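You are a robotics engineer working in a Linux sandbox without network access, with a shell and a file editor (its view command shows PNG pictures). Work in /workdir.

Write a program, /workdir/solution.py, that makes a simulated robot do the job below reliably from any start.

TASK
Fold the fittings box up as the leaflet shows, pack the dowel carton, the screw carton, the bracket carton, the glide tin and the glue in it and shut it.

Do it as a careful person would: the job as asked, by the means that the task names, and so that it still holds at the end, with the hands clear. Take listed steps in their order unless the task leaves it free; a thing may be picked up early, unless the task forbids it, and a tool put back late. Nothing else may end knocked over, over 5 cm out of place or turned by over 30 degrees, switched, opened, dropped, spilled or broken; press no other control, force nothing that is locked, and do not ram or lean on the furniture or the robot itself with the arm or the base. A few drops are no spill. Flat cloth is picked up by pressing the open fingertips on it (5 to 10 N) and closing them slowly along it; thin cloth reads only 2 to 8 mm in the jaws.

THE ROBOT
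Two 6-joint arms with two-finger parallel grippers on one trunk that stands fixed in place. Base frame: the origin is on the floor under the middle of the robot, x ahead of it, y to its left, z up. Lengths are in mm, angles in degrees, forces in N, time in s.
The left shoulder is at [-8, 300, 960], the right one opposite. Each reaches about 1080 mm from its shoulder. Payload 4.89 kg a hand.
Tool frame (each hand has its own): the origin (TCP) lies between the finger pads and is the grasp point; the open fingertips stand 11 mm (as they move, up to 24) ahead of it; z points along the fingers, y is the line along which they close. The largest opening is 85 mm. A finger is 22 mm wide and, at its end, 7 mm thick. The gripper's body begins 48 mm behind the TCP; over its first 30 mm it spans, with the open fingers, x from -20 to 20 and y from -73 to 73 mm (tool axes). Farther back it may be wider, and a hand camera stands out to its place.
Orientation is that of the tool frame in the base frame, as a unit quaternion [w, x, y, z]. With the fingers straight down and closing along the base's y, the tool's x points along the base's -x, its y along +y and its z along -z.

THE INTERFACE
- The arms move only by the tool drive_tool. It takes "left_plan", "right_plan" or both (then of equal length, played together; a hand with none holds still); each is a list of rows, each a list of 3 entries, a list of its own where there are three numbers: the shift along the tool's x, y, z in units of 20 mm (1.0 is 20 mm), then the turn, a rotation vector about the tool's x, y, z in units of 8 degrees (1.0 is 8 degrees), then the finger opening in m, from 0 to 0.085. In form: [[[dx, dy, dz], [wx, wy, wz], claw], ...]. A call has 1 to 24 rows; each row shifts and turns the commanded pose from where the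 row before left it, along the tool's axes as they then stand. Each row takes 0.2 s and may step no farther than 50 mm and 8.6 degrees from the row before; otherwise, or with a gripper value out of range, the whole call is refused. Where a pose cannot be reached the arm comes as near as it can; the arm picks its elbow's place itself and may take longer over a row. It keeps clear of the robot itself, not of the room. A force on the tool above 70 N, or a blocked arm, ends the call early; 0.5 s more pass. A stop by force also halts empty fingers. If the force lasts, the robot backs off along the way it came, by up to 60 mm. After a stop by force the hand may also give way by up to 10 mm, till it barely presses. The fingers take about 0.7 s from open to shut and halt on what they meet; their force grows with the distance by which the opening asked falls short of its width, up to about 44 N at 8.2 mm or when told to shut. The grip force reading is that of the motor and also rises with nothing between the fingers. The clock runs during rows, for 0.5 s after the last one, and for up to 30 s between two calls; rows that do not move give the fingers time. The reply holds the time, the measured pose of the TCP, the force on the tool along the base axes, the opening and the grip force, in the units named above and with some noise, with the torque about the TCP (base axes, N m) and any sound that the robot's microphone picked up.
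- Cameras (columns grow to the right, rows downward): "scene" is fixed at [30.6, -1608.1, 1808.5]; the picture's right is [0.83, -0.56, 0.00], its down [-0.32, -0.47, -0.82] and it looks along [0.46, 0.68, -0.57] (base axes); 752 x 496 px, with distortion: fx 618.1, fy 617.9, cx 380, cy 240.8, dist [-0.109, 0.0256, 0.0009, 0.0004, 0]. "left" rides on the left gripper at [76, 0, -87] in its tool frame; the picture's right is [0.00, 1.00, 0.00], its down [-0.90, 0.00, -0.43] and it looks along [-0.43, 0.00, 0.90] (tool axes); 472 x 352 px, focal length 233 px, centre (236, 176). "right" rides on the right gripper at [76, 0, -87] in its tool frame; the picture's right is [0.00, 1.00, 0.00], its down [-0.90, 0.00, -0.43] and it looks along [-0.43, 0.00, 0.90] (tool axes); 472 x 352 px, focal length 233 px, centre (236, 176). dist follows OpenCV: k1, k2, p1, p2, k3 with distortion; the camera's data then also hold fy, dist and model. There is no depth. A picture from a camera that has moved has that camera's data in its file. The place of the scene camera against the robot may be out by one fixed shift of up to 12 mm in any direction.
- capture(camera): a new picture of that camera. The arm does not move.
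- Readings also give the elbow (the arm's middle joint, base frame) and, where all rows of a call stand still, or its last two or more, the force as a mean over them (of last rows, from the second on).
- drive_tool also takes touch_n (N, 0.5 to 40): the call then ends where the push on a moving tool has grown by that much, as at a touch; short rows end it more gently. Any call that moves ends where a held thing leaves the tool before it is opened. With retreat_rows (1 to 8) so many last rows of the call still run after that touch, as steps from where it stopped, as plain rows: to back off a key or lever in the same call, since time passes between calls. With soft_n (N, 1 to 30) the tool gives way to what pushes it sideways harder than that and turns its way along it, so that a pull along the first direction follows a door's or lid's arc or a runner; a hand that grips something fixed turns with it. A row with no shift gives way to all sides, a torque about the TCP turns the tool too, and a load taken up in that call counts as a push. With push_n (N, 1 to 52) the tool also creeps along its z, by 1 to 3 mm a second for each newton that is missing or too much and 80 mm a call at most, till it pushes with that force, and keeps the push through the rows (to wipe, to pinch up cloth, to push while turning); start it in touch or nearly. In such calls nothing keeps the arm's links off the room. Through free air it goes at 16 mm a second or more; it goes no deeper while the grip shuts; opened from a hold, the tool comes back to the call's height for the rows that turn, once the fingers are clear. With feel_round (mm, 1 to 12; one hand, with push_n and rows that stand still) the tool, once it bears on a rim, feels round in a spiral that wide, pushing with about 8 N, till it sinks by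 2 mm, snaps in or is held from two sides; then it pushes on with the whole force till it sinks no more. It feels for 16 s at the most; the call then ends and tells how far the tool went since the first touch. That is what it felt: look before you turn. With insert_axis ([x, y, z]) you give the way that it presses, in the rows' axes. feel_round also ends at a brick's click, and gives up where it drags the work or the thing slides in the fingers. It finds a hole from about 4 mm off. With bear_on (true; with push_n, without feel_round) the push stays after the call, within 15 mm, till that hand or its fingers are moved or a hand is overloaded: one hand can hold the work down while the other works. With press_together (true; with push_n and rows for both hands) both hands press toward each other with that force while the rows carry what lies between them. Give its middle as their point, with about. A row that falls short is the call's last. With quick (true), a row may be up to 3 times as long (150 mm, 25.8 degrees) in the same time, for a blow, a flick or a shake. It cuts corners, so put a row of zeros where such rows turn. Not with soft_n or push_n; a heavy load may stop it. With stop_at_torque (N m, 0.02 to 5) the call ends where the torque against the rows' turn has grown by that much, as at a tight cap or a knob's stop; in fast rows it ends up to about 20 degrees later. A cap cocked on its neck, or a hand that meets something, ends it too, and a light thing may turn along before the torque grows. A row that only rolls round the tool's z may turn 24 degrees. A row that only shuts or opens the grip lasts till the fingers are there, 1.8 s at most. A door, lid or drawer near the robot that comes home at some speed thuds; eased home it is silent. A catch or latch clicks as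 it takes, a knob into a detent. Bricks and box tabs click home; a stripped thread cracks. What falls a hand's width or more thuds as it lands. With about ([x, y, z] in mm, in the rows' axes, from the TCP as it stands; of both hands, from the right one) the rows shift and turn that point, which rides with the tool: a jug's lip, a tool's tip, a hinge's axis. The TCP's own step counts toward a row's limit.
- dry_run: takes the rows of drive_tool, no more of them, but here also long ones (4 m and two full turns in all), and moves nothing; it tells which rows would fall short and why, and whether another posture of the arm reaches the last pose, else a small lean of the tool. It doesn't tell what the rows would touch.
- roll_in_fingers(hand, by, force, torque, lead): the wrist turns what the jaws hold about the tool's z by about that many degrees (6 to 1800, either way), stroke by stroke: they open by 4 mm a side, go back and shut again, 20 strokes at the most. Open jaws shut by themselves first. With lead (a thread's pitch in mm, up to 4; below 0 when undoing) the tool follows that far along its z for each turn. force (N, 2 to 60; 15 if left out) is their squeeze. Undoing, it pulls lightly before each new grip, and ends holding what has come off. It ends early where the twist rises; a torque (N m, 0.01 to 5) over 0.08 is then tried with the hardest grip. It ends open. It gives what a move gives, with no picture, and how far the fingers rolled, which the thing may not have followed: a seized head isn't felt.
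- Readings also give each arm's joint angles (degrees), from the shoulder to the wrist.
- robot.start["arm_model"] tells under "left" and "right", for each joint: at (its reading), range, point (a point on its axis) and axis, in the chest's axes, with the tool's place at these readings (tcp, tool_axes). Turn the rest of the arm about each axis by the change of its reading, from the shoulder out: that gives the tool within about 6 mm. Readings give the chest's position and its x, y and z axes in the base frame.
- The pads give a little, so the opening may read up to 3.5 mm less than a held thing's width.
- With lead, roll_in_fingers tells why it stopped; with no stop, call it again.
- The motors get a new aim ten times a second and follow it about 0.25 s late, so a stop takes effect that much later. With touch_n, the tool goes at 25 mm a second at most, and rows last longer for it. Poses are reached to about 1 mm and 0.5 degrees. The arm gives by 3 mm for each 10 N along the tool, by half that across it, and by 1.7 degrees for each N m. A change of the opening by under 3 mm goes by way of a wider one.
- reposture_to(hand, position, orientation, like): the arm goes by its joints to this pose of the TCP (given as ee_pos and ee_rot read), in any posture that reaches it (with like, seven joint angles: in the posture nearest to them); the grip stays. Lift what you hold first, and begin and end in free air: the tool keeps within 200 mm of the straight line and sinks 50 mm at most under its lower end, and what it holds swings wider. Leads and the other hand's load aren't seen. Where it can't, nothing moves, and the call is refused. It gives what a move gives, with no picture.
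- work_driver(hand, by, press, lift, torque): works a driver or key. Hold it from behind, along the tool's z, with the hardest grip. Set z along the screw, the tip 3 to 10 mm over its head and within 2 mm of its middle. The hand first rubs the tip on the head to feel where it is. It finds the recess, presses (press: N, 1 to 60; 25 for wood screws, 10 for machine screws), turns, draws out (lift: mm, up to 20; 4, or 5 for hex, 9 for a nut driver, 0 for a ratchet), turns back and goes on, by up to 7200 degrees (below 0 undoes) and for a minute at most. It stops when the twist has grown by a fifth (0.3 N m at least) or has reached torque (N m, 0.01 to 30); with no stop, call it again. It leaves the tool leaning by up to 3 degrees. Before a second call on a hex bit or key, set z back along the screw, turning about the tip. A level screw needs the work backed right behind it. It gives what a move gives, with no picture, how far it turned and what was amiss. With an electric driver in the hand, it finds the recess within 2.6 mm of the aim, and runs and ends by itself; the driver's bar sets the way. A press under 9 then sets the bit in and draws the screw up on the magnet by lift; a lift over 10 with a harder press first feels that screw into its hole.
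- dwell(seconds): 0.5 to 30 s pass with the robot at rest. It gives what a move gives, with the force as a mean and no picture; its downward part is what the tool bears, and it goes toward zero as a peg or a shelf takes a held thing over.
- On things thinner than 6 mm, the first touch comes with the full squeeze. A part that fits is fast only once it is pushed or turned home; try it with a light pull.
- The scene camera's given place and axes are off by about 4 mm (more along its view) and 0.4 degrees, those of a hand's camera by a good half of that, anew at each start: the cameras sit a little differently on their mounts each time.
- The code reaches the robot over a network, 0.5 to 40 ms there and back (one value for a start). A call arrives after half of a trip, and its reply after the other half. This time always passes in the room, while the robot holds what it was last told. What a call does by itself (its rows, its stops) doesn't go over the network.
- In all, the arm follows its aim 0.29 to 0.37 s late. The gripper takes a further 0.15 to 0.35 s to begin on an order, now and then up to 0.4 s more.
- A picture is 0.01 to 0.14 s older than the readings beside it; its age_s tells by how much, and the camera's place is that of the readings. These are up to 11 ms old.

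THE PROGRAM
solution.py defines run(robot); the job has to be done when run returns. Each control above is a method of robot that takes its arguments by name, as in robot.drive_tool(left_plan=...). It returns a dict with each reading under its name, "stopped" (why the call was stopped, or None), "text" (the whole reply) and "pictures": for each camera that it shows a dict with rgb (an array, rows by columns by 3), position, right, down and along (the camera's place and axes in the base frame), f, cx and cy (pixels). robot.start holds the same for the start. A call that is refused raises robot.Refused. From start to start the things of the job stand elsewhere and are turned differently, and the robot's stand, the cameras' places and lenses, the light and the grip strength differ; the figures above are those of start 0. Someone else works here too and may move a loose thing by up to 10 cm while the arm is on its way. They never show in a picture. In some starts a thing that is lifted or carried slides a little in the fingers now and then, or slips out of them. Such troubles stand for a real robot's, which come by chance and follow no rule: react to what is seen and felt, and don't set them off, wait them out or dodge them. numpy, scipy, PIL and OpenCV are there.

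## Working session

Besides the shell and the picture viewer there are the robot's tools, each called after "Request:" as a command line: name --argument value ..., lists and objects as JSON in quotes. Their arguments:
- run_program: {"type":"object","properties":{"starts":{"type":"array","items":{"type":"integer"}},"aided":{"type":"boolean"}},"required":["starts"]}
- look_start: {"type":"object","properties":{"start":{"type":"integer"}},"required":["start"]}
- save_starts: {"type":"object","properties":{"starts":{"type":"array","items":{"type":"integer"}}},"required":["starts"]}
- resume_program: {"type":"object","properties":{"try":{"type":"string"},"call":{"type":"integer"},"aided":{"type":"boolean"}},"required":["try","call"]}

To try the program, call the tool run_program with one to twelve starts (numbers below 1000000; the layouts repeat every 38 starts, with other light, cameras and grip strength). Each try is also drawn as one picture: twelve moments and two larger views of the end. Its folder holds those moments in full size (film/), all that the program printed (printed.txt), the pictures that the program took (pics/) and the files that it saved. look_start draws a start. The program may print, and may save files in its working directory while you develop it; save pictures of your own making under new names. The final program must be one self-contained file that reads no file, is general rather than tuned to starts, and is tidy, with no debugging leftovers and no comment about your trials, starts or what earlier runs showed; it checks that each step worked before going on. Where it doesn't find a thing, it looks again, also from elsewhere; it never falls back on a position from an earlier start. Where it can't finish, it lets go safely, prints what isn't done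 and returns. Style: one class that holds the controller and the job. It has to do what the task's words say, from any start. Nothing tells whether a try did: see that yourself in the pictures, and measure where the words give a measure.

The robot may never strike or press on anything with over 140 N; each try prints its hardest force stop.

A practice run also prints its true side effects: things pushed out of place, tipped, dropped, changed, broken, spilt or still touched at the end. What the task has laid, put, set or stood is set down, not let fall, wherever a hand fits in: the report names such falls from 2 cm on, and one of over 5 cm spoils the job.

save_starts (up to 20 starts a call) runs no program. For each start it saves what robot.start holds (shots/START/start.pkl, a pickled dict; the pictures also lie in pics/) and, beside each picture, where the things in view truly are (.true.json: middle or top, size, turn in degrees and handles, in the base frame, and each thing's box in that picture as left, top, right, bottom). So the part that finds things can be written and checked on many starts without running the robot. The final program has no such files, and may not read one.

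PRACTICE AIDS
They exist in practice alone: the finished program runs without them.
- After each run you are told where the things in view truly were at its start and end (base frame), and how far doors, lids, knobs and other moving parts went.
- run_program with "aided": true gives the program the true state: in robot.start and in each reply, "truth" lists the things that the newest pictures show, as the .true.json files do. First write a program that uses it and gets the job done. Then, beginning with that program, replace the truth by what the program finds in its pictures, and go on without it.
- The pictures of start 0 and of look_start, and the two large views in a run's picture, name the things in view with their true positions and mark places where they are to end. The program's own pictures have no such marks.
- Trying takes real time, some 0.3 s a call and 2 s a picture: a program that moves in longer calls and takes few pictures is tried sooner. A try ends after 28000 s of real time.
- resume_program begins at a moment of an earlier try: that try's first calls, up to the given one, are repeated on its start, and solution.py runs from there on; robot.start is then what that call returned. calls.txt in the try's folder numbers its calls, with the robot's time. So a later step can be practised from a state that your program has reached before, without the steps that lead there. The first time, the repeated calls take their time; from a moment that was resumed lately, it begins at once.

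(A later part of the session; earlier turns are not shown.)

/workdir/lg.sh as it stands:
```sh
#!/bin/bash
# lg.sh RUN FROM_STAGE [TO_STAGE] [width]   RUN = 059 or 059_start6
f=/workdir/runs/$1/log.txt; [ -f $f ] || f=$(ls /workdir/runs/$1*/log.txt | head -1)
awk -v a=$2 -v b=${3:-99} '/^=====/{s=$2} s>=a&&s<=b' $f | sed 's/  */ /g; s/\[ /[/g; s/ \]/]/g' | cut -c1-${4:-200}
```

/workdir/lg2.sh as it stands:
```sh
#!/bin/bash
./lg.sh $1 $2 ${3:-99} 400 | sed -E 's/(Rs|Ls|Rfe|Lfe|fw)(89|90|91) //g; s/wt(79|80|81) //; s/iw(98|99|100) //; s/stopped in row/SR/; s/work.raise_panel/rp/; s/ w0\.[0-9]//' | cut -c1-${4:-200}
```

Request:
run_program --starts '[2,12,25,6,29,34,0,17]' --aided true

```text
start 2: the program ran to its end; ended at 1081 s after 491 calls; force stops 0; side effects: none; picture: runs/063_start2/film.png
truly, at the start (base frame, mm): fittings box middle [830.0, -399.0, 741.0], turned 148.0 degrees; dowel carton middle [720.0, -210.0, 753.0], turned 131.0 degrees; fittings box inside top [830.0, -400.0, 743.0], turned 148.0 degrees; screw carton middle [819.0, -130.0, 752.0], turned -99.0 degrees; bracket carton middle [974.0, -163.0, 754.0], turned 157.0 degrees; glide tin middle [748.0, -54.0, 751.0], turned -90.0 degrees; glue middle [1009.0, -27.0, 750.0], turned 149.0 degrees; fittings box right lid wing middle [610.0, -535.0, 741.0], turned to 0.0 degrees (shut 90.0, open 0.0); fittings box right back ear middle [662.0, -431.0, 741.0], turned to 0.0 degrees (shut 90.0, open 0.0); fittings box lid middle [711.0, -593.0, 741.0], turned to -0.0 degrees (shut 90.0, open 0.0); fittings box back wall middle [769.0, -498.0, 741.0], turned to -0.0 degrees (shut 90.0, open 0.0); fittings box right side middle [723.0, -332.0, 741.0], turned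 to 0.0 degrees (shut 90.0, open 0.0); fittings box lid flap middle [654.0, -684.0, 741.0], turned to 0.0 degrees (shut 90.0, open 0.0); fittings box left lid wing middle [808.0, -657.0, 741.0], turned to 0.0 degrees (shut 90.0, open 0.0); fittings box left back ear middle [877.0, -564.0, 741.0], turned to 0.0 degrees (shut 90.0, open 0.0); fittings box right front ear middle [784.0, -232.0, 741.0], turned to -0.0 degrees (shut 90.0, open 0.0)
truly, at the end (base frame, mm): fittings box middle [742.0, -45.0, 741.0], turned 94.0 degrees; dowel carton middle [768.0, 2.0, 756.0], turned -87.0 degrees; screw carton middle [706.0, -104.0, 755.0], turned -86.0 degrees; glue middle [774.0, -88.0, 753.0], turned -86.0 degrees; fittings box right side middle [736.0, 56.0, 767.0], turned to 89.8 degrees (shut 90.0, open 0.0); fittings box lid middle [738.0, -45.0, 788.0], turned to 91.9 degrees (shut 90.0, open 0.0); fittings box right front ear middle [826.0, 32.0, 767.0], turned to 89.6 degrees (shut 90.0, open 0.0); fittings box wall top middle [831.0, -40.0, 792.0], turned to 83.5 degrees (shut 90.0, open 0.0)
truly, parts that move: fittings box right lid wing turns from 90 (shut) to 0 (open) degrees: 0 at the start, 0 to 108.9 on the way, 87.9 at the end; fittings box right back ear turns from 90 (shut) to 0 (open) degrees: 0 at the start, -46.8 to 157.8 on the way, 90.1 at the end; fittings box lid turns from 90 (shut) to 0 (open) degrees: -0 at the start, -0.2 to 91.9 on the way, 91.9 at the end; fittings box back wall turns from 90 (shut) to 0 (open) degrees: -0 at the start, -0.2 to 90.5 on the way, 90.5 at the end; fittings box right side turns from 90 (shut) to 0 (open) degrees: 0 at the start, -1.8 to 151.3 on the way, 89.8 at the end; fittings box lid flap turns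 from 90 (shut) to 0 (open) degrees: 0 at the start, -0.1 to 167.8 on the way, 99.9 at the end; fittings box left lid wing turns from 90 (shut) to 0 (open) degrees: 0 at the start, 0 to 112.3 on the way, 87.9 at the end; fittings box left back ear turns from 90 (shut) to 0 (open) degrees: 0 at the start, -55.8 to 161.2 on the way, 91.6 at the end
[0:0@0s] [1:15@28s] [2:100@201s] [3:135@285s] [4:143@300s] [5:192@403s] [6:211@456s] [7:230@509s] [8:273@597s] [9:345@738s] [10:371@814s] [11:382@848s] [12:454@989s] The box is folded, packed and shut.

start 12: the program ran to its end; ended at 1064 s after 467 calls; force stops 0; side effects: none; picture: runs/063_start12/film.png
truly, at the start (base frame, mm): fittings box middle [819.0, -539.0, 741.0], turned -177.0 degrees; dowel carton middle [769.0, -120.0, 753.0], turned -67.0 degrees; fittings box inside top [819.0, -540.0, 743.0], turned -177.0 degrees; screw carton middle [873.0, -182.0, 752.0], turned -31.0 degrees; bracket carton middle [884.0, -264.0, 754.0], turned -46.0 degrees; glide tin middle [666.0, -85.0, 751.0], turned 101.0 degrees; glue middle [762.0, -200.0, 750.0], turned -170.0 degrees; fittings box right front ear middle [686.0, -428.0, 741.0], turned to -0.0 degrees (shut 90.0, open 0.0); fittings box right side middle [692.0, -546.0, 741.0], turned to 0.0 degrees (shut 90.0, open 0.0); fittings box right back ear middle [699.0, -662.0, 741.0], turned to 0.0 degrees (shut 90.0, open 0.0)
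truly, at the end (base frame, mm): fittings box middle [976.0, -123.0, 741.0], turned 76.0 degrees; dowel carton middle [1003.0, -88.0, 756.0], turned 76.0 degrees; fittings box inside top [974.0, -123.0, 743.0], turned 76.0 degrees; screw carton middle [921.0, -176.0, 755.0], turned 75.0 degrees; bracket carton middle [945.0, -56.0, 757.0], turned 77.0 degrees; glide tin middle [925.0, -115.0, 754.0], turned 151.0 degrees; glue middle [982.0, -173.0, 753.0], turned -102.0 degrees; fittings box right lid wing middle [884.0, 11.0, 863.0], turned to 55.2 degrees (shut 90.0, open 0.0); fittings box lid flap middle [857.0, -94.0, 943.0], turned to 98.7 degrees (shut 90.0, open 0.0)
truly, parts that move: fittings box right front ear turns from 90 (shut) to 0 (open) degrees: -0 at the start, -52.5 to 154.6 on the way, 89.6 at the end; fittings box right side turns from 90 (shut) to 0 (open) degrees: 0 at the start, 0 to 152.9 on the way, 91.5 at the end; fittings box right back ear turns from 90 (shut) to 0 (open) degrees: 0 at the start, -52.5 to 161.7 on the way, 90.2 at the end; fittings box right lid wing turns from 90 (shut) to 0 (open) degrees: 0 at the start, 0 to 111.7 on the way, 55.2 at the end; fittings box lid flap turns from 90 (shut) to 0 (open) degrees: 0 at the start, -0.1 to 166.3 on the way, 98.7 at the end; fittings box lid turns from 90 (shut) to 0 (open) degrees: 0 at the start, -0.3 to 90.2 on the way, 87.4 at the end; fittings box back wall turns from 90 (shut) to 0 (open) degrees: -0 at the start, -0.2 to 71.1 on the way, 61.7 at the end; fittings box front wall turns from 90 (shut) to 0 (open) degrees: -0 at the start, -0.1 to 91.9 on the way, 89.5 at the end
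[0:0@0s] [1:13@26s] [2:76@163s] [3:112@248s] [4:120@264s] [5:164@362s] [6:183@416s] [7:202@469s] [8:245@558s] [9:314@698s] [10:340@776s] [11:351@810s] [12:425@961s] Stopped: a pose was out of reach.
Not done: shut the box.

start 25: the program ran to its end; ended at 1084 s after 492 calls; force stops 0; side effects: none; picture: runs/063_start25/film.png
truly, at the start (base frame, mm): fittings box middle [851.0, -481.0, 741.0], turned 163.0 degrees; dowel carton middle [723.0, -254.0, 753.0], turned -68.0 degrees; fittings box inside top [851.0, -483.0, 743.0], turned 163.0 degrees; screw carton middle [897.0, -232.0, 752.0], turned -1.0 degrees; bracket carton middle [731.0, -34.0, 754.0], turned -27.0 degrees; glide tin middle [981.0, -203.0, 751.0], turned 63.0 degrees; glue middle [936.0, -102.0, 750.0], turned 66.0 degrees; fittings box right back ear middle [696.0, -556.0, 741.0], turned to 0.0 degrees (shut 90.0, open 0.0); fittings box right side middle [730.0, -444.0, 741.0], turned to 0.0 degrees (shut 90.0, open 0.0); fittings box right lid wing middle [672.0, -669.0, 741.0], turned to 0.0 degrees (shut 90.0, open 0.0); fittings box right front ear middle [764.0, -332.0, 741.0], turned to -0.0 degrees (shut 90.0, open 0.0); fittings box back wall middle [817.0, -593.0, 741.0], turned to -0.0 degrees (shut 90.0, open 0.0); fittings box lid middle [784.0, -700.0, 741.0], turned to 0.0 degrees (shut 90.0, open 0.0)
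truly, at the end (base frame, mm): fittings box middle [865.0, -48.0, 741.0], turned 83.0 degrees; dowel carton middle [893.0, -5.0, 756.0], turned 82.0 degrees; fittings box inside top [863.0, -48.0, 743.0], turned 83.0 degrees; screw carton middle [812.0, -100.0, 755.0], turned 84.0 degrees; bracket carton middle [825.0, 14.0, 757.0], turned 82.0 degrees; glide tin middle [817.0, -42.0, 754.0], turned -177.0 degrees; glue middle [882.0, -96.0, 753.0], turned 82.0 degrees; fittings box right lid wing middle [707.0, 80.0, 849.0], turned to 58.3 degrees (shut 90.0, open 0.0); fittings box lid flap middle [652.0, -21.0, 916.0], turned to 99.6 degrees (shut 90.0, open 0.0); fittings box lid middle [682.0, -24.0, 837.0], turned to 27.0 degrees (shut 90.0, open 0.0); fittings box right back ear middle [787.0, 36.0, 767.0], turned to 90.7 degrees (shut 90.0, open 0.0); fittings box left lid wing middle [680.0, -132.0, 849.0], turned to 58.8 degrees (shut 90.0, open 0.0); fittings box back wall middle [752.0, -34.0, 753.0], turned to 28.4 degrees (shut 90.0, open 0.0); fittings box right side middle [878.0, 53.0, 767.0], turned to 88.7 degrees (shut 90.0, open 0.0)
truly, parts that move: fittings box right back ear turns from 90 (shut) to 0 (open) degrees: 0 at the start, -40.9 to 160.4 on the way, 90.7 at the end; fittings box right side turns from 90 (shut) to 0 (open) degrees: 0 at the start, -0.2 to 149.8 on the way, 88.7 at the end; fittings box right lid wing turns from 90 (shut) to 0 (open) degrees: 0 at the start, 0 to 110.5 on the way, 58.3 at the end; fittings box right front ear turns from 90 (shut) to 0 (open) degrees: -0 at the start, -40.9 to 150.9 on the way, 89.6 at the end; fittings box back wall turns from 90 (shut) to 0 (open) degrees: -0 at the start, -0.2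 to 65.4 on the way, 28.4 at the end; fittings box lid turns from 90 (shut) to 0 (open) degrees: 0 at the start, -0.2 to 59.2 on the way, 27 at the end; fittings box lid flap turns from 90 (shut) to 0 (open) degrees: 0 at the start, -0.1 to 166 on the way, 99.6 at the end; fittings box front wall turns from 90 (shut) to 0 (open) degrees: -0 at the start, -0.1 to 94.1 on the way, 89.5 at the end
[0:0@0s] [1:11@22s] [2:78@163s] [3:114@246s] [4:122@261s] [5:175@372s] [6:194@426s] [7:213@479s] [8:257@572s] [9:338@725s] [10:364@804s] [11:375@838s] The glue slipped; picking it up again.
The glide tin slipped; picking it up again.
[12:468@1020s] The box is folded, packed and shut.

start 6: the program ran to its end; ended at 1072 s after 479 calls; force stops 0; side effects: none; picture: runs/063_start6/film.png
truly, at the start (base frame, mm): fittings box middle [834.0, -543.0, 741.0], turned -170.0 degrees; dowel carton middle [693.0, -199.0, 753.0], turned 45.0 degrees; fittings box inside top [834.0, -545.0, 743.0], turned -170.0 degrees; screw carton middle [850.0, -279.0, 752.0], turned -94.0 degrees; bracket carton middle [927.0, -234.0, 754.0], turned 148.0 degrees; glide tin middle [882.0, -113.0, 751.0], turned 69.0 degrees; glue middle [699.0, -86.0, 750.0], turned 7.0 degrees; fittings box right front ear middle [688.0, -450.0, 741.0], turned to -0.0 degrees (shut 90.0, open 0.0); fittings box right side middle [709.0, -566.0, 741.0], turned to 0.0 degrees (shut 90.0, open 0.0); fittings box right back ear middle [731.0, -680.0, 741.0], turned to 0.0 degrees (shut 90.0, open 0.0)
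truly, at the end (base frame, mm): dowel carton middle [750.0, -25.0, 756.0], turned 95.0 degrees; fittings box inside top [724.0, -73.0, 743.0], turned 95.0 degrees; screw carton middle [691.0, -132.0, 755.0], turned -85.0 degrees; glide tin middle [684.0, -74.0, 754.0], turned 150.0 degrees; glue middle [759.0, -114.0, 753.0], turned 95.0 degrees; fittings box right lid wing middle [716.0, 24.0, 770.0], turned to 87.9 degrees (shut 90.0, open 0.0); fittings box right side middle [717.0, 28.0, 767.0], turned to 89.9 degrees (shut 90.0, open 0.0); fittings box back wall middle [635.0, -81.0, 767.0], turned to 90.5 degrees (shut 90.0, open 0.0); fittings box lid middle [721.0, -73.0, 789.0], turned to 91.1 degrees (shut 90.0, open 0.0)
truly, parts that move: fittings box right front ear turns from 90 (shut) to 0 (open) degrees: -0 at the start, -58.4 to 153.3 on the way, 89.6 at the end; fittings box right side turns from 90 (shut) to 0 (open) degrees: 0 at the start, 0 to 154.6 on the way, 89.9 at the end; fittings box right back ear turns from 90 (shut) to 0 (open) degrees: 0 at the start, -58.3 to 159.4 on the way, 91.1 at the end; fittings box right lid wing turns from 90 (shut) to 0 (open) degrees: 0 at the start, 0 to 112.1 on the way, 87.9 at the end; fittings box lid turns from 90 (shut) to 0 (open) degrees: 0 at the start, -0.1 to 91.1 on the way, 91.1 at the end; fittings box lid flap turns from 90 (shut) to 0 (open) degrees: 0 at the start, -0.1 to 167.6 on the way, 99.7 at the end; fittings box front wall turns from 90 (shut) to 0 (open) degrees: -0 at the start, -0.1 to 94.3 on the way, 89.5 at the end; fittings box wall top turns from 90 (shut) to 0 (open) degrees: -0 at the start, -0 to 97.9 on the way, 82.5 at the end
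[0:0@0s] [1:11@22s] [2:70@145s] [3:128@275s] [4:136@290s] [5:196@412s] [6:215@465s] [7:234@518s] [8:277@612s] [9:347@753s] [10:373@832s] [11:384@866s] [12:456@1010s] The box is folded, packed and shut.

start 29: the program ran to its end; ended at 1119 s after 502 calls; force stops 1, the hardest at 70 N; side effects: none; picture: runs/063_start29/film.png
truly, at the start (base frame, mm): fittings box middle [827.0, -504.0, 741.0], turned 172.0 degrees; dowel carton middle [828.0, -230.0, 753.0], turned -46.0 degrees; fittings box inside top [827.0, -506.0, 743.0], turned 172.0 degrees; screw carton middle [924.0, -150.0, 752.0], turned -41.0 degrees; bracket carton middle [1002.0, -12.0, 754.0], turned 17.0 degrees; glide tin middle [698.0, -260.0, 751.0], turned -95.0 degrees; glue middle [927.0, -245.0, 750.0], turned 100.0 degrees; fittings box right side middle [702.0, -486.0, 741.0], turned to 0.0 degrees (shut 90.0, open 0.0); fittings box right back ear middle [686.0, -601.0, 741.0], turned to 0.0 degrees (shut 90.0, open 0.0); fittings box right front ear middle [719.0, -370.0, 741.0], turned to -0.0 degrees (shut 90.0, open 0.0); fittings box right lid wing middle [680.0, -717.0, 741.0], turned to 0.0 degrees (shut 90.0, open 0.0)
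truly, at the end (base frame, mm): fittings box middle [745.0, -45.0, 741.0], turned 93.0 degrees; dowel carton middle [770.0, 1.0, 756.0], turned 93.0 degrees; fittings box inside top [743.0, -45.0, 743.0], turned 93.0 degrees; screw carton middle [706.0, -104.0, 755.0], turned 93.0 degrees; bracket carton middle [700.0, 10.0, 757.0], turned 93.0 degrees; glide tin middle [704.0, -46.0, 754.0], turned -9.0 degrees; fittings box right side middle [740.0, 57.0, 767.0], turned to 89.9 degrees (shut 90.0, open 0.0); fittings box lid middle [741.0, -45.0, 789.0], turned to 91.1 degrees (shut 90.0, open 0.0); fittings box right front ear middle [830.0, 32.0, 767.0], turned to 89.6 degrees (shut 90.0, open 0.0); fittings box wall top middle [834.0, -41.0, 792.0], turned to 85.4 degrees (shut 90.0, open 0.0)
truly, parts that move: fittings box right side turns from 90 (shut) to 0 (open) degrees: 0 at the start, -0.3 to 153.2 on the way, 89.9 at the end; fittings box right back ear turns from 90 (shut) to 0 (open) degrees: 0 at the start, -53.5 to 160.3 on the way, 91.9 at the end; fittings box right front ear turns from 90 (shut) to 0 (open) degrees: -0 at the start, -53.5 to 150.3 on the way, 89.6 at the end; fittings box right lid wing turns from 90 (shut) to 0 (open) degrees: 0 at the start, 0 to 109.7 on the way, 87.9 at the end; fittings box lid flap turns from 90 (shut) to 0 (open) degrees: 0 at the start, -0.1 to 168.7 on the way, 100.4 at the end; fittings box lid turns from 90 (shut) to 0 (open) degrees: 0 at the start, -0.2 to 91.1 on the way, 91.1 at the end; fittings box back wall turns from 90 (shut) to 0 (open) degrees: -0 at the start, -0.2 to 90.5 on the way, 90.5 at the end; fittings box front wall turns from 90 (shut) to 0 (open) degrees: -0 at the start, -0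 to 93.7 on the way, 89.4 at the end
[0:0@0s] [1:13@26s] [2:84@174s] [3:121@261s] [4:129@277s] [5:172@375s] [6:191@429s] [7:209@480s] [8:277@622s] [9:348@762s] [10:373@839s] [11:384@873s] The glue slipped; picking it up again.
[12:479@1058s] The box is folded, packed and shut.

start 34: the program ran to its end; ended at 1114 s after 513 calls; force stops 0; side effects: none; picture: runs/063_start34/film.png
truly, at the start (base frame, mm): fittings box middle [870.0, -522.0, 741.0], turned 143.0 degrees; dowel carton middle [756.0, -162.0, 753.0], turned -120.0 degrees; fittings box inside top [869.0, -524.0, 743.0], turned 143.0 degrees; screw carton middle [661.0, -149.0, 752.0], turned -40.0 degrees; bracket carton middle [803.0, -21.0, 754.0], turned -94.0 degrees; glide tin middle [778.0, -270.0, 751.0], turned 4.0 degrees; glue middle [944.0, -157.0, 750.0], turned 30.0 degrees; fittings box right lid wing middle [637.0, -637.0, 741.0], turned to 0.0 degrees (shut 90.0, open 0.0); fittings box right back ear middle [699.0, -539.0, 741.0], turned to 0.0 degrees (shut 90.0, open 0.0); fittings box right side middle [768.0, -446.0, 741.0], turned to -0.0 degrees (shut 90.0, open 0.0); fittings box lid middle [733.0, -705.0, 741.0], turned to 0.0 degrees (shut 90.0, open 0.0); fittings box back wall middle [800.0, -616.0, 741.0], turned to -0.0 degrees (shut 90.0, open 0.0); fittings box lid flap middle [668.0, -790.0, 741.0], turned to 0.0 degrees (shut 90.0, open 0.0)
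truly, at the end (base frame, mm): fittings box middle [863.0, 135.0, 741.0], turned 124.0 degrees; dowel carton middle [754.0, -26.0, 753.0], turned -91.0 degrees; fittings box inside top [862.0, 135.0, 743.0], turned 124.0 degrees; screw carton middle [686.0, -128.0, 752.0], turned 90.0 degrees; bracket carton middle [686.0, -10.0, 754.0], turned -90.0 degrees; glide tin middle [686.0, -68.0, 751.0], turned 77.0 degrees; glue middle [753.0, -117.0, 750.0], turned 90.0 degrees; fittings box lid flap middle [675.0, 10.0, 910.0], turned to 101.0 degrees (shut 90.0, open 0.0); fittings box lid middle [705.0, 30.0, 833.0], turned to 21.9 degrees (shut 90.0, open 0.0); fittings box right side middle [807.0, 220.0, 767.0], turned to 89.7 degrees (shut 90.0, open 0.0); fittings box right front ear middle [897.0, 245.0, 767.0], turned to 89.6 degrees (shut 90.0, open 0.0); fittings box wall top middle [937.0, 184.0, 792.0], turned to 82.1 degrees (shut 90.0, open 0.0); fittings box inner wall middle [934.0, 182.0, 768.0], turned to 97.0 degrees (shut 90.0, open 0.0)
truly, parts that move: fittings box right lid wing turns from 90 (shut) to 0 (open) degrees: 0 at the start, 0 to 111.2 on the way, 59 at the end; fittings box right back ear turns from 90 (shut) to 0 (open) degrees: 0 at the start, -43.3 to 162.4 on the way, 91.1 at the end; fittings box right side turns from 90 (shut) to 0 (open) degrees: -0 at the start, -0 to 150.4 on the way, 89.7 at the end; fittings box lid turns from 90 (shut) to 0 (open) degrees: 0 at the start, -0.2 to 61.1 on the way, 21.9 at the end; fittings box back wall turns from 90 (shut) to 0 (open) degrees: -0 at the start, -0.2 to 64.6 on the way, 29.1 at the end; fittings box lid flap turns from 90 (shut) to 0 (open) degrees: 0 at the start, -0.1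 to 168.5 on the way, 101 at the end; fittings box left lid wing turns from 90 (shut) to 0 (open) degrees: 0 at the start, 0 to 109.8 on the way, 53.6 at the end; fittings box right front ear turns from 90 (shut) to 0 (open) degrees: -0 at the start, -43.3 to 151 on the way, 89.6 at the end
[0:0@0s] [1:11@22s] [2:73@154s] [3:122@264s] [4:130@280s] [5:175@377s] [6:194@430s] [7:213@481s] [8:264@583s] [9:368@776s] [10:394@852s] [11:405@885s] The dowel carton slipped; picking it up again.
[12:488@1048s] Stopped: the box is not to be seen.
Not done: shut the box.

start 0: the program ran to its end; ended at 119 s after 54 calls; force stops 0; side effects: none; picture: runs/063_start0/film.png
truly, at the start (base frame, mm): fittings box middle [774.0, -469.0, 741.0], turned -160.0 degrees; dowel carton middle [845.0, -17.0, 753.0], turned -91.0 degrees; fittings box inside top [775.0, -471.0, 743.0], turned -160.0 degrees; screw carton middle [711.0, -134.0, 752.0], turned -179.0 degrees; bracket carton middle [957.0, -361.0, 754.0], turned 101.0 degrees; glide tin middle [653.0, -230.0, 751.0], turned -30.0 degrees; glue middle [855.0, -185.0, 750.0], turned -80.0 degrees; fittings box right side middle [655.0, -513.0, 741.0], turned to 0.0 degrees (shut 90.0, open 0.0); fittings box right front ear middle [615.0, -402.0, 741.0], turned to -0.0 degrees (shut 90.0, open 0.0); fittings box right back ear middle [695.0, -622.0, 741.0], turned to 0.0 degrees (shut 90.0, open 0.0); fittings box front wall middle [734.0, -360.0, 741.0], turned to -0.0 degrees (shut 90.0, open 0.0); fittings box wall top middle [725.0, -333.0, 741.0], turned to -0.0 degrees (shut 90.0, open 0.0); fittings box inner wall middle [715.0, -307.0, 741.0], turned to -0.0 degrees (shut 90.0, open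 0.0); fittings box right lid wing middle [744.0, -727.0, 741.0], turned to 0.0 degrees (shut 90.0, open 0.0)
truly, at the end (base frame, mm): fittings box middle [950.0, -1039.0, 741.0], turned -119.0 degrees; dowel carton middle [845.0, -17.0, 753.0], turned -91.0 degrees; fittings box inside top [951.0, -1040.0, 743.0], turned -119.0 degrees; screw carton middle [742.0, -943.0, 752.0], turned 143.0 degrees; bracket carton middle [655.0, -1039.0, 754.0], turned 133.0 degrees; glide tin middle [655.0, -947.0, 751.0], turned -88.0 degrees; glue middle [855.0, -185.0, 750.0], turned -80.0 degrees
truly, parts that move: fittings box right side turns from 90 (shut) to 0 (open) degrees: 0 at the start, 0 to 0 on the way, 0 at the end; fittings box right front ear turns from 90 (shut) to 0 (open) degrees: -0 at the start, -0 to -0 on the way, 0 at the end; fittings box right back ear turns from 90 (shut) to 0 (open) degrees: 0 at the start, 0 to 0.1 on the way, 0.1 at the end; fittings box front wall turns from 90 (shut) to 0 (open) degrees: -0 at the start, -0 to 0.1 on the way, 0.1 at the end; fittings box wall top turns from 90 (shut) to 0 (open) degrees: -0 at the start, -0 to -0 on the way, -0 at the end; fittings box inner wall turns from 90 (shut) to 0 (open) degrees: -0 at the start, -0 to -0 on the way, -0 at the end; fittings box right lid wing turns from 90 (shut) to 0 (open) degrees: 0 at the start, 0 to 0 on the way, 0 at the end; fittings box lid flap turns from 90 (shut) to 0 (open) degrees: 0 at the start, 0 to 0 on the way, 0 at the end
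[0:0@0s] [1:13@27s] Stopped: there is no room to set the screw carton down.
Not done: put the fittings aside; bring the blank before both hands; measure the blank; raise the sides; turn the back ears in; turn the front ears in; raise and lock the front wall; crease the flap and the wings; raise the back wall; turn the box; pack the fittings; shut the box.

start 17: the program ran to its end; ended at 1018 s after 456 calls; force stops 0; side effects: none; picture: runs/063_start17/film.png
truly, at the start (base frame, mm): fittings box middle [818.0, -433.0, 741.0], turned -168.0 degrees; dowel carton middle [1012.0, -89.0, 753.0], turned 159.0 degrees; fittings box inside top [819.0, -435.0, 743.0], turned -168.0 degrees; screw carton middle [907.0, 43.0, 752.0], turned 43.0 degrees; bracket carton middle [790.0, -144.0, 754.0], turned -63.0 degrees; glide tin middle [789.0, -57.0, 751.0], turned -58.0 degrees; glue middle [879.0, -161.0, 750.0], turned -164.0 degrees; fittings box right front ear middle [670.0, -345.0, 741.0], turned to -0.0 degrees (shut 90.0, open 0.0); fittings box right side middle [695.0, -460.0, 741.0], turned to 0.0 degrees (shut 90.0, open 0.0); fittings box right back ear middle [719.0, -574.0, 741.0], turned to 0.0 degrees (shut 90.0, open 0.0)
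truly, at the end (base frame, mm): fittings box middle [1049.0, 175.0, 741.0], turned 109.0 degrees; dowel carton middle [1059.0, 216.0, 756.0], turned -74.0 degrees; fittings box inside top [1047.0, 174.0, 743.0], turned 109.0 degrees; screw carton middle [1027.0, 97.0, 755.0], turned 108.0 degrees; bracket carton middle [700.0, 13.0, 754.0], turned 90.0 degrees; glide tin middle [1007.0, 153.0, 754.0], turned 24.0 degrees; glue middle [772.0, -84.0, 750.0], turned -90.0 degrees; fittings box lid flap middle [782.0, 81.0, 845.0], turned to 102.0 degrees (shut 90.0, open 0.0); fittings box right lid wing middle [812.0, 205.0, 807.0], turned to 58.0 degrees (shut 90.0, open 0.0); fittings box lid middle [843.0, 103.0, 791.0], turned to 13.0 degrees (shut 90.0, open 0.0); fittings box left lid wing middle [882.0, 3.0, 808.0], turned to 58.5 degrees (shut 90.0, open 0.0)
truly, parts that move: fittings box right front ear turns from 90 (shut) to 0 (open) degrees: -0 at the start, -58.1 to 145.5 on the way, 89.6 at the end; fittings box right side turns from 90 (shut) to 0 (open) degrees: 0 at the start, 0 to 154.5 on the way, 89.9 at the end; fittings box right back ear turns from 90 (shut) to 0 (open) degrees: 0 at the start, -58.1 to 161 on the way, 90.8 at the end; fittings box right lid wing turns from 90 (shut) to 0 (open) degrees: 0 at the start, 0 to 109.7 on the way, 58 at the end; fittings box lid flap turns from 90 (shut) to 0 (open) degrees: 0 at the start, -0.1 to 170.1 on the way, 102 at the end; fittings box back wall turns from 90 (shut) to 0 (open) degrees: -0 at the start, -0.2 to 39.3 on the way, 13.2 at the end; fittings box front wall turns from 90 (shut) to 0 (open) degrees: -0 at the start, -0 to 93.5 on the way, 89.5 at the end; fittings box wall top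 turns from 90 (shut) to 0 (open) degrees: -0 at the start, -0 to 97.9 on the way, 82.2 at the end
[0:0@0s] [1:11@23s] [2:85@176s] [3:121@258s] [4:129@273s] [5:173@372s] [6:192@425s] [7:211@478s] [8:253@568s] [9:325@710s] [10:351@787s] [11:362@822s] [12:436@967s] Stopped: a pose was out of reach.
Not done: shut the box.
```

```bash
cd /workdir; ./lg2.sh 063_start0 1 1 170 | cut -c1-170 | head -70
```

```text
===== 1 put the fittings aside call 13
 = plan_pushes [(np.complex128(26+356j), 85, -567, np.int64(180)), (np.complex128(-13+356j), 85, -2455, np.int64(120))]
 = parking_spots [[655.0, -1040.0], [655.0, -950.0], [745.0, -945.0], [655.0, -860.0], [655.0, -770.0]]
14 36s peer/go R[-201.7 -43.6 129.6] F[0.1 0.4 0.4] w84.9 | 774 -469 200 
15 LOOK right pick peer
 = find_item bracket carton [958.3 -360.9 100.6] (50, 44, 28) m0.90 err[1.3 0.1 -0.4]
16 40s pick/go R[-212. -41.3 56.9] F[-0.3 0.2 0.1] w84.9 | 774 -469 200 
17 LOOK right fetch pick
 = find_item bracket carton [956.1 -361.4 100.6] (50, 44, 28) m0.84 err[-0.9 -0.4 -0.4]
18 42s fetch/pick R[-208.4 -42.4 45.5] F[-0.4 -0.3 -0.2] w70.0 | 774 -469 200 
19 44s fetch/pick R[-207.8 -43.3 11.2] F[0.2 0.5 -0.3] w70.0 | 774 -469 200 
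20 46s fetch/pick R[-207.9 -43.3 6.3] F[0.2 -0.8 0.2] w43.4 | 774 -469 200 
21 52s carry/go R[304.3 494. 21.3] F[0.2 -0.4 -0.4] w43.4 | 774 -469 200 
22 53s put/set_down R[304.4 494. 6.1] F[0. 0.3 1.] w43.4 | 774 -469 200 TOUCH
23 55s put/set_down R[304.4 494. 7.8] F[0.5 1. 1.] w53.6 | 774 -469 200 
24 56s deliver/put R[304. 494.4 52.2] F[0.1 0.3 -0.2] w53.6 | 774 -469 200 
25 62s peer/go R[33.1 -266.9 133.1] F[0.1 -0.5 -0.5] w85.1 | 774 -469 200 
26 63s peer/go R[33.2 -266.8 133.2] F[0.2 -0.6 -0.7] w85.1 | 774 -469 200 
27 LOOK right pick peer
 = find_item glide tin [655.1 -230.2 3.8] (43, 43, 22) m0.82 err[2.1 -0.2 33.8]
28 66s pick/go R[30. -267.9 58.] F[0.2 0.2 0.3] w85.1 | 774 -469 200 
29 LOOK right fetch pick
 = find_item glide tin [654.8 -230.1 5.] (43, 43, 22) m0.82 err[1.8 -0.1 35.]
30 67s fetch/pick R[30.6 -269. 44.9] F[0.4 0.5 -0.9] w69.2 | 774 -469 200 
31 69s fetch/pick R[31. -268.6 11.2] F[0.7 -0.7 -0.3] w69.2 | 774 -469 200 
32 71s fetch/pick R[31. -268.6 5.7] F[0.5 0.5 0.5] w42.7 | 774 -469 200 
33 76s carry/go R[276.8 409.9 16.4] F[0.2 -0.1 0.2] w42.5 | 774 -469 200 
34 78s put/set_down R[272.6 407.8 2.6] F[-0.6 1.1 1.] w42.5 | 774 -469 200 
35 80s put/set_down R[272.6 407.8 4.1] F[0.1 -0.1 -0.3] w51.7 | 774 -469 200 
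36 81s deliver/put R[272.5 406.8 49.8] F[0.3 -0.4 0.1] w51.7 | 774 -469 200 
37 86s peer/go R[-55.7 -342.6 127.7] F[0. -0.2 -0.3] w84.7 | 774 -469 200 
38 88s peer/go R[-55.6 -342.3 127.7] F[-0. -0.1 0.] w84.7 | 774 -469 200 
39 LOOK right pick peer
 = find_item screw carton [712.3 -134.4 0.] (58, 40, 24) m0.81 err[1.3 -0.4 -1.]
40 90s pick/go R[-53.2 -338. 58.6] F[0.1 0.4 -0.4] w84.7 | 774 -469 200 
41 LOOK right fetch pick
 = find_item screw carton [711.7 -134.2 0.] (58, 40, 24) m0.78 err[0.7 -0.2 -1.]
42 92s fetch/pick R[-55. -339.6 45.1] F[-0.2 0.3 -0.1] w66.2 | 774 -469 200 
43 94s fetch/pick R[-55.5 -340.7 11.1] F[-0.2 -0.3 1.1] w66.2 | 774 -469 200 
44 96s fetch/pick R[-55.4 -340.7 6.1] F[-0.5 -1.2 0.1] w39.9 | 774 -469 200 
45 102s carry/go R[188.1 434.1 21.1] F[1.3 -1.6 2.6] w39.9 | 950 -1039 241 
46 103s carry/go R[188.2 434.1 21.2] F[0.5 -1.2 2.6] w39.9 | 950 -1039 241 
47 104s put/set_down R[188.3 434.2 21.2] F[-0.2 -0.5 0.4] w39.9 | 950 -1039 241 TOUCH
48 105s let_go R[188.2 434.1 21.2] F[1.3 1.1 0.9] w39.9 | 950 -1039 241 TOUCH
49 106s let_go R[188.2 434.1 23.5] F[1.1 -1.4 -0.2] w53.9 | 950 -1039 241 
50 111s rest/go R[194.9 86.5 268.] F[-0.5 -0.1 -0.9] w53.9 | 950 -1039 241 
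51 113s let_go L[-44. -730.9 278.9] F[-0.1 0.6 0.5] w85.0 | 950 -1039 241 
52 115s rest/go L[-44. -730.9 278.9] F[0.2 -0.3 -0.6] w85.0 | 950 -1039 241 
53 116s let_go R[194.8 86.6 271.3] F[-0. 0.9 -0.1] w67.9 | 950 -1039 241 
54 119s rest/go R[195.9 87.1 273.4] F[0.2 0.3 0.3] w67.9 | 950 -1039 241 
```

View /workdir/runs/063_start0/film.png

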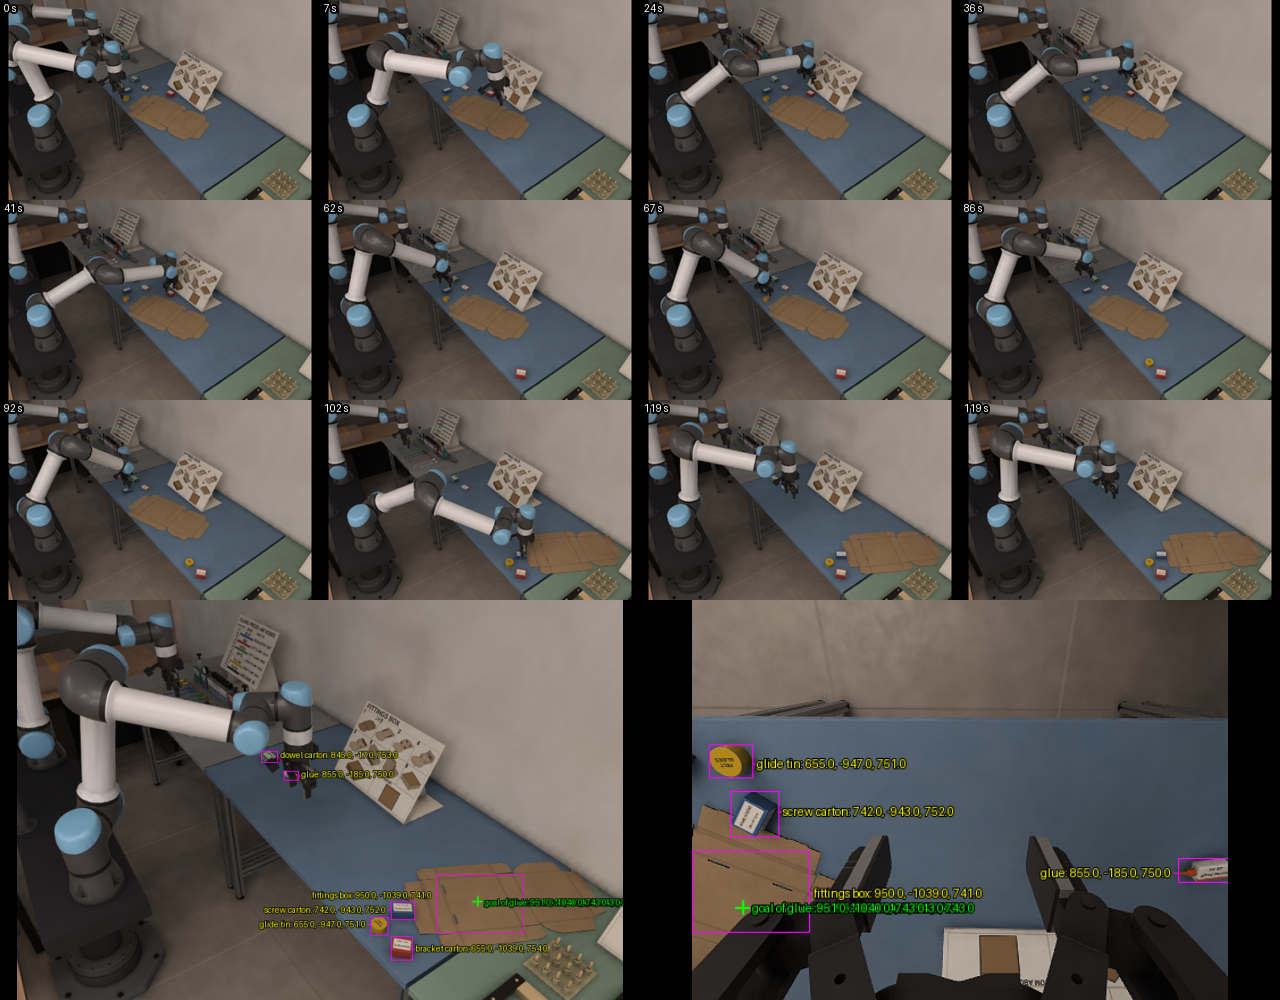

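```bash
cd /workdir; for s in 34 17; do echo == $s; ./lg2.sh 063_start$s 11 11 150 | grep -v "LOOK\|fit_box" | grep "carry\|set_down\|wait\|check\|slip\|inspect\|locate" | sed -E 's/ (Rbe|Lbe|Rw|Lw|flap|wt|iw)[0-9]+//g' | cut -c1-150 | head -32; done
```

```text
== 34
413 902s carry/go R[19.1 31.8 67.2] F[0.2 0.2 0.1] w43.2 | 697 81 86 
414 904s carry/go R[58.3 36.7 38.6] F[0. 0. -1.7] w43.2 | 688 120 90 bw34 
415 906s deliver/set_down R[58.1 39.1 16.9] F[0.3 0.5 0.6] w43.2 | 688 120 90 bw34 TOUCH
416 907s deliver/set_down R[58.2 38.9 19.7] F[-0.8 -0.2 0.3] w53.2 | 688 120 90 bw34 
428 932s carry/go R[-55.4 32.4 66.6] F[-0.7 0.1 -0.6] w39.8 | 688 120 90 lid20 
429 934s carry/go R[-55.7 33.9 39.9] F[0.3 0. -0.7] w39.8 | 688 120 90 lid20 
430 936s deliver/set_down R[-57.4 37.8 7.2] F[-0.3 -0.2 1.6] w39.8 | 688 120 90 lid20 TOUCH
431 938s deliver/set_down R[-56.9 38.5 8.6] F[0.4 0.2 -0.3] w49.1 | 688 120 90 lid20 
443 962s carry/go R[-56.5 -29. 71.3] F[0.3 0.1 -1.4] w34.1 | 688 120 90 lid20 
444 964s carry/go R[-55.1 -26.1 43.6] F[0.2 0.7 1.] w34.1 | 688 120 90 lid20 
445 967s deliver/set_down R[-55.1 -28.1 6.] F[0.2 -0.4 0.9] w34.1 | 688 120 90 lid20 TOUCH
446 968s deliver/set_down R[-55.5 -29. 6.3] F[-0.5 0.5 0.6] w42.7 | 688 120 90 lid20 
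458 993s carry/go R[-105. -13.3 65.8] F[0.5 0.9 0.1] | 688 120 90 lid20 SR 24 (right hand): the held thing left the tool
459 995s go/check_hold L[301.4 154. 268.8] F[1.2 -0.5 0.9] w30.2 R[-105. -13.3 65.8] F[-0.2 0.6 -0.3] | 688 120 90 lid20
460 996s deliver/carry R[-106.6 -13.3 125.8] F[0.1 0.2 0.3] | 688 120 90 lid20 
468 1010s carry/go R[47.4 -30. 43.3] F[-0.7 -0.4 -0.6] w43.5 | 688 120 90 
469 1013s deliver/set_down R[48. -29.7 8.2] F[-0.1 -0.5 0.8] w43.5 | 688 120 90 TOUCH
470 1014s deliver/set_down R[47.2 -29.2 8.7] F[-0.4 -0. 0.2] w53.5 | 688 120 90 
482 1039s carry/go R[-112.2 46.5 71.4] F[-0.3 -0.3 -0.1] w42.7 | 688 120 90 lid20 
483 1041s carry/go R[2.8 39. 42.7] F[-0.7 -0.5 -0.2] w42.7 | 688 120 90 
484 1043s deliver/set_down R[3.8 38.3 6.6] F[-0.8 -0. 2.6] w42.7 | 688 120 90 TOUCH
485 1045s deliver/set_down R[3.6 38.3 8.2] F[0.2 -0.6 0.5] w52.4 | 688 120 90 
== 17
370 839s carry/go R[45.7 -25.1 36.8] F[0.1 0.1 0.1] w43.2 | 743 -39 90 bw39 
371 840s carry/go R[46. -25. 36.8] F[-0.2 0. -0.5] w43.2 | 743 -39 90 bw39 
372 842s deliver/set_down R[49. -27.6 8.4] F[0.8 -0.8 -0.1] w43.2 | 743 -39 90 bw39 TOUCH
373 844s deliver/set_down R[48.6 -28.5 10.1] F[-0.9 0.8 0.2] w52.9 | 743 -39 90 bw39 
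385 868s carry/go R[-55.4 40.7 40.3] F[0.1 0.7 -0.7] w39.9 | 743 -39 90 bw39 
386 869s carry/go R[-55.4 40.7 40.1] F[0.6 0.8 -1.] w39.9 | 743 -39 90 bw39 
387 871s deliver/set_down R[-55.3 39. 11.1] F[-0.5 -0.2 0.2] w39.9 | 744 -39 90 bw39 TOUCH
388 873s deliver/set_down R[-55.9 39.6 13.4] F[-0.5 -0.2 -0.2] w49.1 | 744 -39 90 bw39 
400 896s carry/go R[-36.3 36.3 67.2] F[0.8 -0.6 0.8] w42.8 | 744 -39 90 bw39 lid19 
401 898s carry/go R[3.2 37.3 40.1] F[0.5 -1. -0.1] w42.8 | 744 -39 90 bw39 lid19 
402 900s deliver/set_down R[3. 38.9 10.9] F[-0.2 0.4 0.2] w42.8 | 744 -39 90 bw39 TOUCH
403 901s deliver/set_down R[3.2 38.8 13.5] F[-0.2 0.8 -0.3] w52.4 | 744 -39 90 bw39 
415 927s carry/go R[-57.5 45.6 63.5] F[-0.5 0.1 0.] w43.3 | 750 22 82 bw37 lid17 
416 929s carry/go R[60.5 45.4 37.] F[-0.6 -0.2 0.2] w43.3 | 759 137 75 bw36 
417 931s deliver/set_down R[57.7 41.9 14.6] F[-0. -0.3 2.1] w43.3 | 759 137 75 bw36 TOUCH
418 932s deliver/set_down R[57.8 42. 16.2] F[0.5 -0.6 0.6] w52.6 | 759 137 75 bw36 
430 958s carry/go R[-107.6 -33.9 73.7] F[0.7 -0.5 -1.2] w34.2 | 759 137 75 lid16 
431 960s carry/go R[-30.5 -32.7 43.2] F[0.2 -0.4 0.3] w34.2 | 759 137 75 lid16 
432 962s deliver/set_down R[-29.5 -30.4 7.2] F[-0.8 0.7 0.3] w34.2 | 759 137 75 lid16 TOUCH
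433 964s deliver/set_down R[-29.4 -30.3 9.2] F[-0.3 -1.5 0.1] w42.7 | 759 137 75 lid16 
```

```bash
cd /workdir; for s in 12 25; do echo == $s; ./lg2.sh 063_start$s 12 12 220 | grep -v "fit_box" | sed -E 's/ (Rbe|Lbe|flap|wt|iw)[0-9]+//g' | cut -c1-170 | head -26; done
```

```text
== 12
===== 12 shut the box call 425
426 964s inspect/go R[-29.3 -13.2 274.2] F[0.1 -0.2 -0.6] | 723 -68 90 lid18 Rw59 Lw57 
427 LOOK right shut inspect
 = locate True [722. -69.7 89.8] err[-1. -1.7 -0.2]
428 969s tuck_wings/go R[-218.7 144.9 224.] F[0.3 0.3 0.3] w85.1 | 723 -68 90 bw35 lid18 Rw59 Lw57 
429 971s shut/tuck_wings R[-84.7 226.9 139.7] F[0.3 1.4 0.4] w85.1 | 745 -61 86 bw28 lid20 Rw59 Lw57 
430 974s tuck_wings/go L[197.2 14.9 156.4] F[0.3 0.5 0.5] | 745 -61 86 bw28 lid20 Rw59 Lw57 
431 977s shut/tuck_wings R[-90.1 57.6 177.] F[-0.6 0.7 0.3] w85.1 | 754 -60 87 bw57 lid46 Rw59 Lw57 
432 979s shut/tuck_wings L[105.1 20.2 163.7] F[6.3 0. 0.1] R[-57.9 35.9 166.8] F[-5.3 -0. 0.4] w85.6 | 757 -77 86 bw63 lid44 Rw71 Lw96 
433 982s shut/tuck_wings L[103.6 -35.1 82.2] F[2.3 0.5 1.7] R[-55.3 -33.9 102.] F[-1.1 4.9 17.3] w86.7 | 810 -83 82 Ls92 bw70 lid60 Rw61 Lw109 
434 983s shut/tuck_wings L[135.5 -34.5 80.5] F[-0.4 -0.2 -0.3] R[-66.2 -34.8 96.4] F[2.1 2.3 9.6] w85.6 | 814 -86 82 Ls92 bw71 lid59 Rw60 Lw109 
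435 984s shut/tuck_wings R[-69.3 -19.3 128.2] F[-0.1 0.2 -0.2] w85.4 | 826 -79 82 bw69 lid40 Rw59 Lw68 
436 986s shut/tuck_wings L[214.2 -32.6 126.5] F[0.2 0.5 0.6] | 826 -78 82 bw69 lid40 Rw59 Lw67 
437 989s rest/go L[298. 155.3 272.3] F[-0.5 -0.8 0.3] | 827 -78 82 bw68 lid41 Rw59 Lw67 
438 994s inspect/go R[-28.6 -1.1 256.6] F[0.1 -0.7 0.] | 833 -76 83 bw36 lid26 Rw59 Lw61 
439 LOOK right shut inspect
 = locate True [732.7 -72. 88.7] err[-100.3 4. 5.7]
 = measure_angle back wall 48.0
440 996s inspect/go R[-30.3 -9.7 274.4] F[-1. -0.7 0.] | 833 -76 83 bw36 lid26 Rw59 Lw61 
441 LOOK right shut inspect
 = locate True [825. -75.2 82.3] err[-8. 0.8 -0.7]
442 1001s tuck_wings/go R[-216.2 142.2 224.7] F[-0.7 -0.1 0.3] w85.2 | 833 -76 83 bw36 lid26 Rw59 Lw61 
443 1003s shut/tuck_wings R[-92.6 182.7 167.8] F[-0.5 1.4 1.1] w85.2 | 855 -70 79 bw29 lid31 Rw59 Lw61 
444 1007s tuck_wings/go L[197.2 16. 157.5] F[-0.3 -0.4 -0.3] | 855 -70 79 bw30 lid31 Rw59 Lw61 
445 1009s shut/tuck_wings R[-91. 35.7 165.1] F[0.7 0.1 0.1] w85.2 | 874 -67 80 bw48 lid59 Rw59 Lw61 
446 1011s shut/tuck_wings L[105.9 3.5 147.9] F[5.6 -0.6 0.5] R[-57.6 18.4 154.6] F[-4.2 -0.5 -0.3] w85.2 | 874 -86 80 bw55 lid57 Rw79 Lw94 
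== 25
===== 12 shut the box call 468
469 1023s inspect/go R[-27. -11.2 279.4] F[-0.3 -0.2 -0.1] | 748 -40 90 lid18 Rw58 Lw58 
470 LOOK right shut inspect
 = locate True [745.6 -40.9 89.8] err[-2.4 -0.9 -0.2]
471 1028s tuck_wings/go R[-217.5 144.1 218.9] F[0.8 0. -0.2] w85.4 | 748 -40 90 bw36 lid18 Rw58 Lw58 
472 1030s shut/tuck_wings R[-89.3 227.3 137.6] F[-0. 1.2 1.3] w85.4 | 770 -34 86 bw28 lid20 Rw58 Lw58 
473 1033s tuck_wings/go L[197. 16. 161.] F[-0.2 -0.3 1.2] | 771 -34 86 bw28 lid20 Rw58 Lw58 
474 1036s shut/tuck_wings R[-91. 62.6 173.7] F[0.5 1. 0.1] w85.4 | 780 -31 86 bw54 lid46 Rw58 Lw58 
475 1038s shut/tuck_wings L[104. 19.2 160.4] F[6.1 -0.4 1.3] R[-59.3 39.8 165.1] F[-4.2 -0.5 -0.9] w85.4 | 783 -50 85 bw61 lid45 Rw76 Lw95 
476 1041s shut/tuck_wings L[104.5 -35.1 76.3] F[3.9 -0.6 3.4] R[-58. -31.2 108.7] F[-5. 9. 28.3] w86.8 | 846 -55 83 Rs88 bw62 lid59 Rw69 Lw103 
477 1042s shut/tuck_wings L[126.9 -35.8 74.2] F[-0.3 0.1 -0.1] R[-68.3 -31.7 97.4] F[-2.4 1.3 0.8] w85.5 | 853 -56 82 bw64 lid58 Rw58 Lw85 SR 2 (right hand): the held thi
478 1043s shut/tuck_wings L[136.8 -36.8 76.4] F[-0.6 -0.3 -0.1] R[-70.1 -34.8 95.6] F[0.8 2.7 5.] w85.5 | 854 -56 82 bw65 lid59 Rw58 Lw83 
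479 1044s shut/tuck_wings R[-70.7 -20.2 129.] F[-1.3 1.7 -0.9] w85.0 | 862 -50 83 bw65 lid39 Rw58 Lw62 
480 1046s shut/tuck_wings L[213.6 -34.7 119.9] F[0. -0.1 0.3] | 863 -49 83 bw64 lid40 Rw58 Lw61 
481 1049s rest/go L[271.7 174.8 268.7] F[0.8 -0.8 -1.2] | 863 -49 83 bw64 lid40 Rw58 Lw61 
482 1054s inspect/go R[-30.6 0. 255.9] F[-0. 0.9 0.] | 865 -48 83 bw37 lid27 Rw58 Lw59 
483 LOOK right shut inspect
 = locate True [757.2 -46.3 88.8] err[-107.8 1.7 5.8]
 = measure_angle back wall 96.0
 = measure_angle lid 105.0
 = measure_angle ('wing', 1) 87.0
 = measure_angle ('wing', -1) 87.0
484 1059s press_lid/go R[0.4 -21.8 124.6] F[0.6 -0.5 0.1] | 865 -48 83 bw37 lid27 Rw58 Lw59 
485 1063s shut/press_lid R[-0.6 -37.4 49.1] F[0.8 0.2 0.1] | 865 -48 83 bw28 lid27 Rw58 Lw59 
486 1069s shut/press_lid L[273.7 191.3 268.7] F[0.4 0. -0.1] R[-0.6 -37.4 49.] F[0.4 0.5 -0.2] w0.0 | 865 -48 83 bw28 lid27 Rw58 Lw59 
487 1070s shut/press_lid R[0.8 -35.1 140.7] F[0.1 -0.1 -0.4] | 865 -48 83 bw28 lid27 Rw58 Lw59 
```

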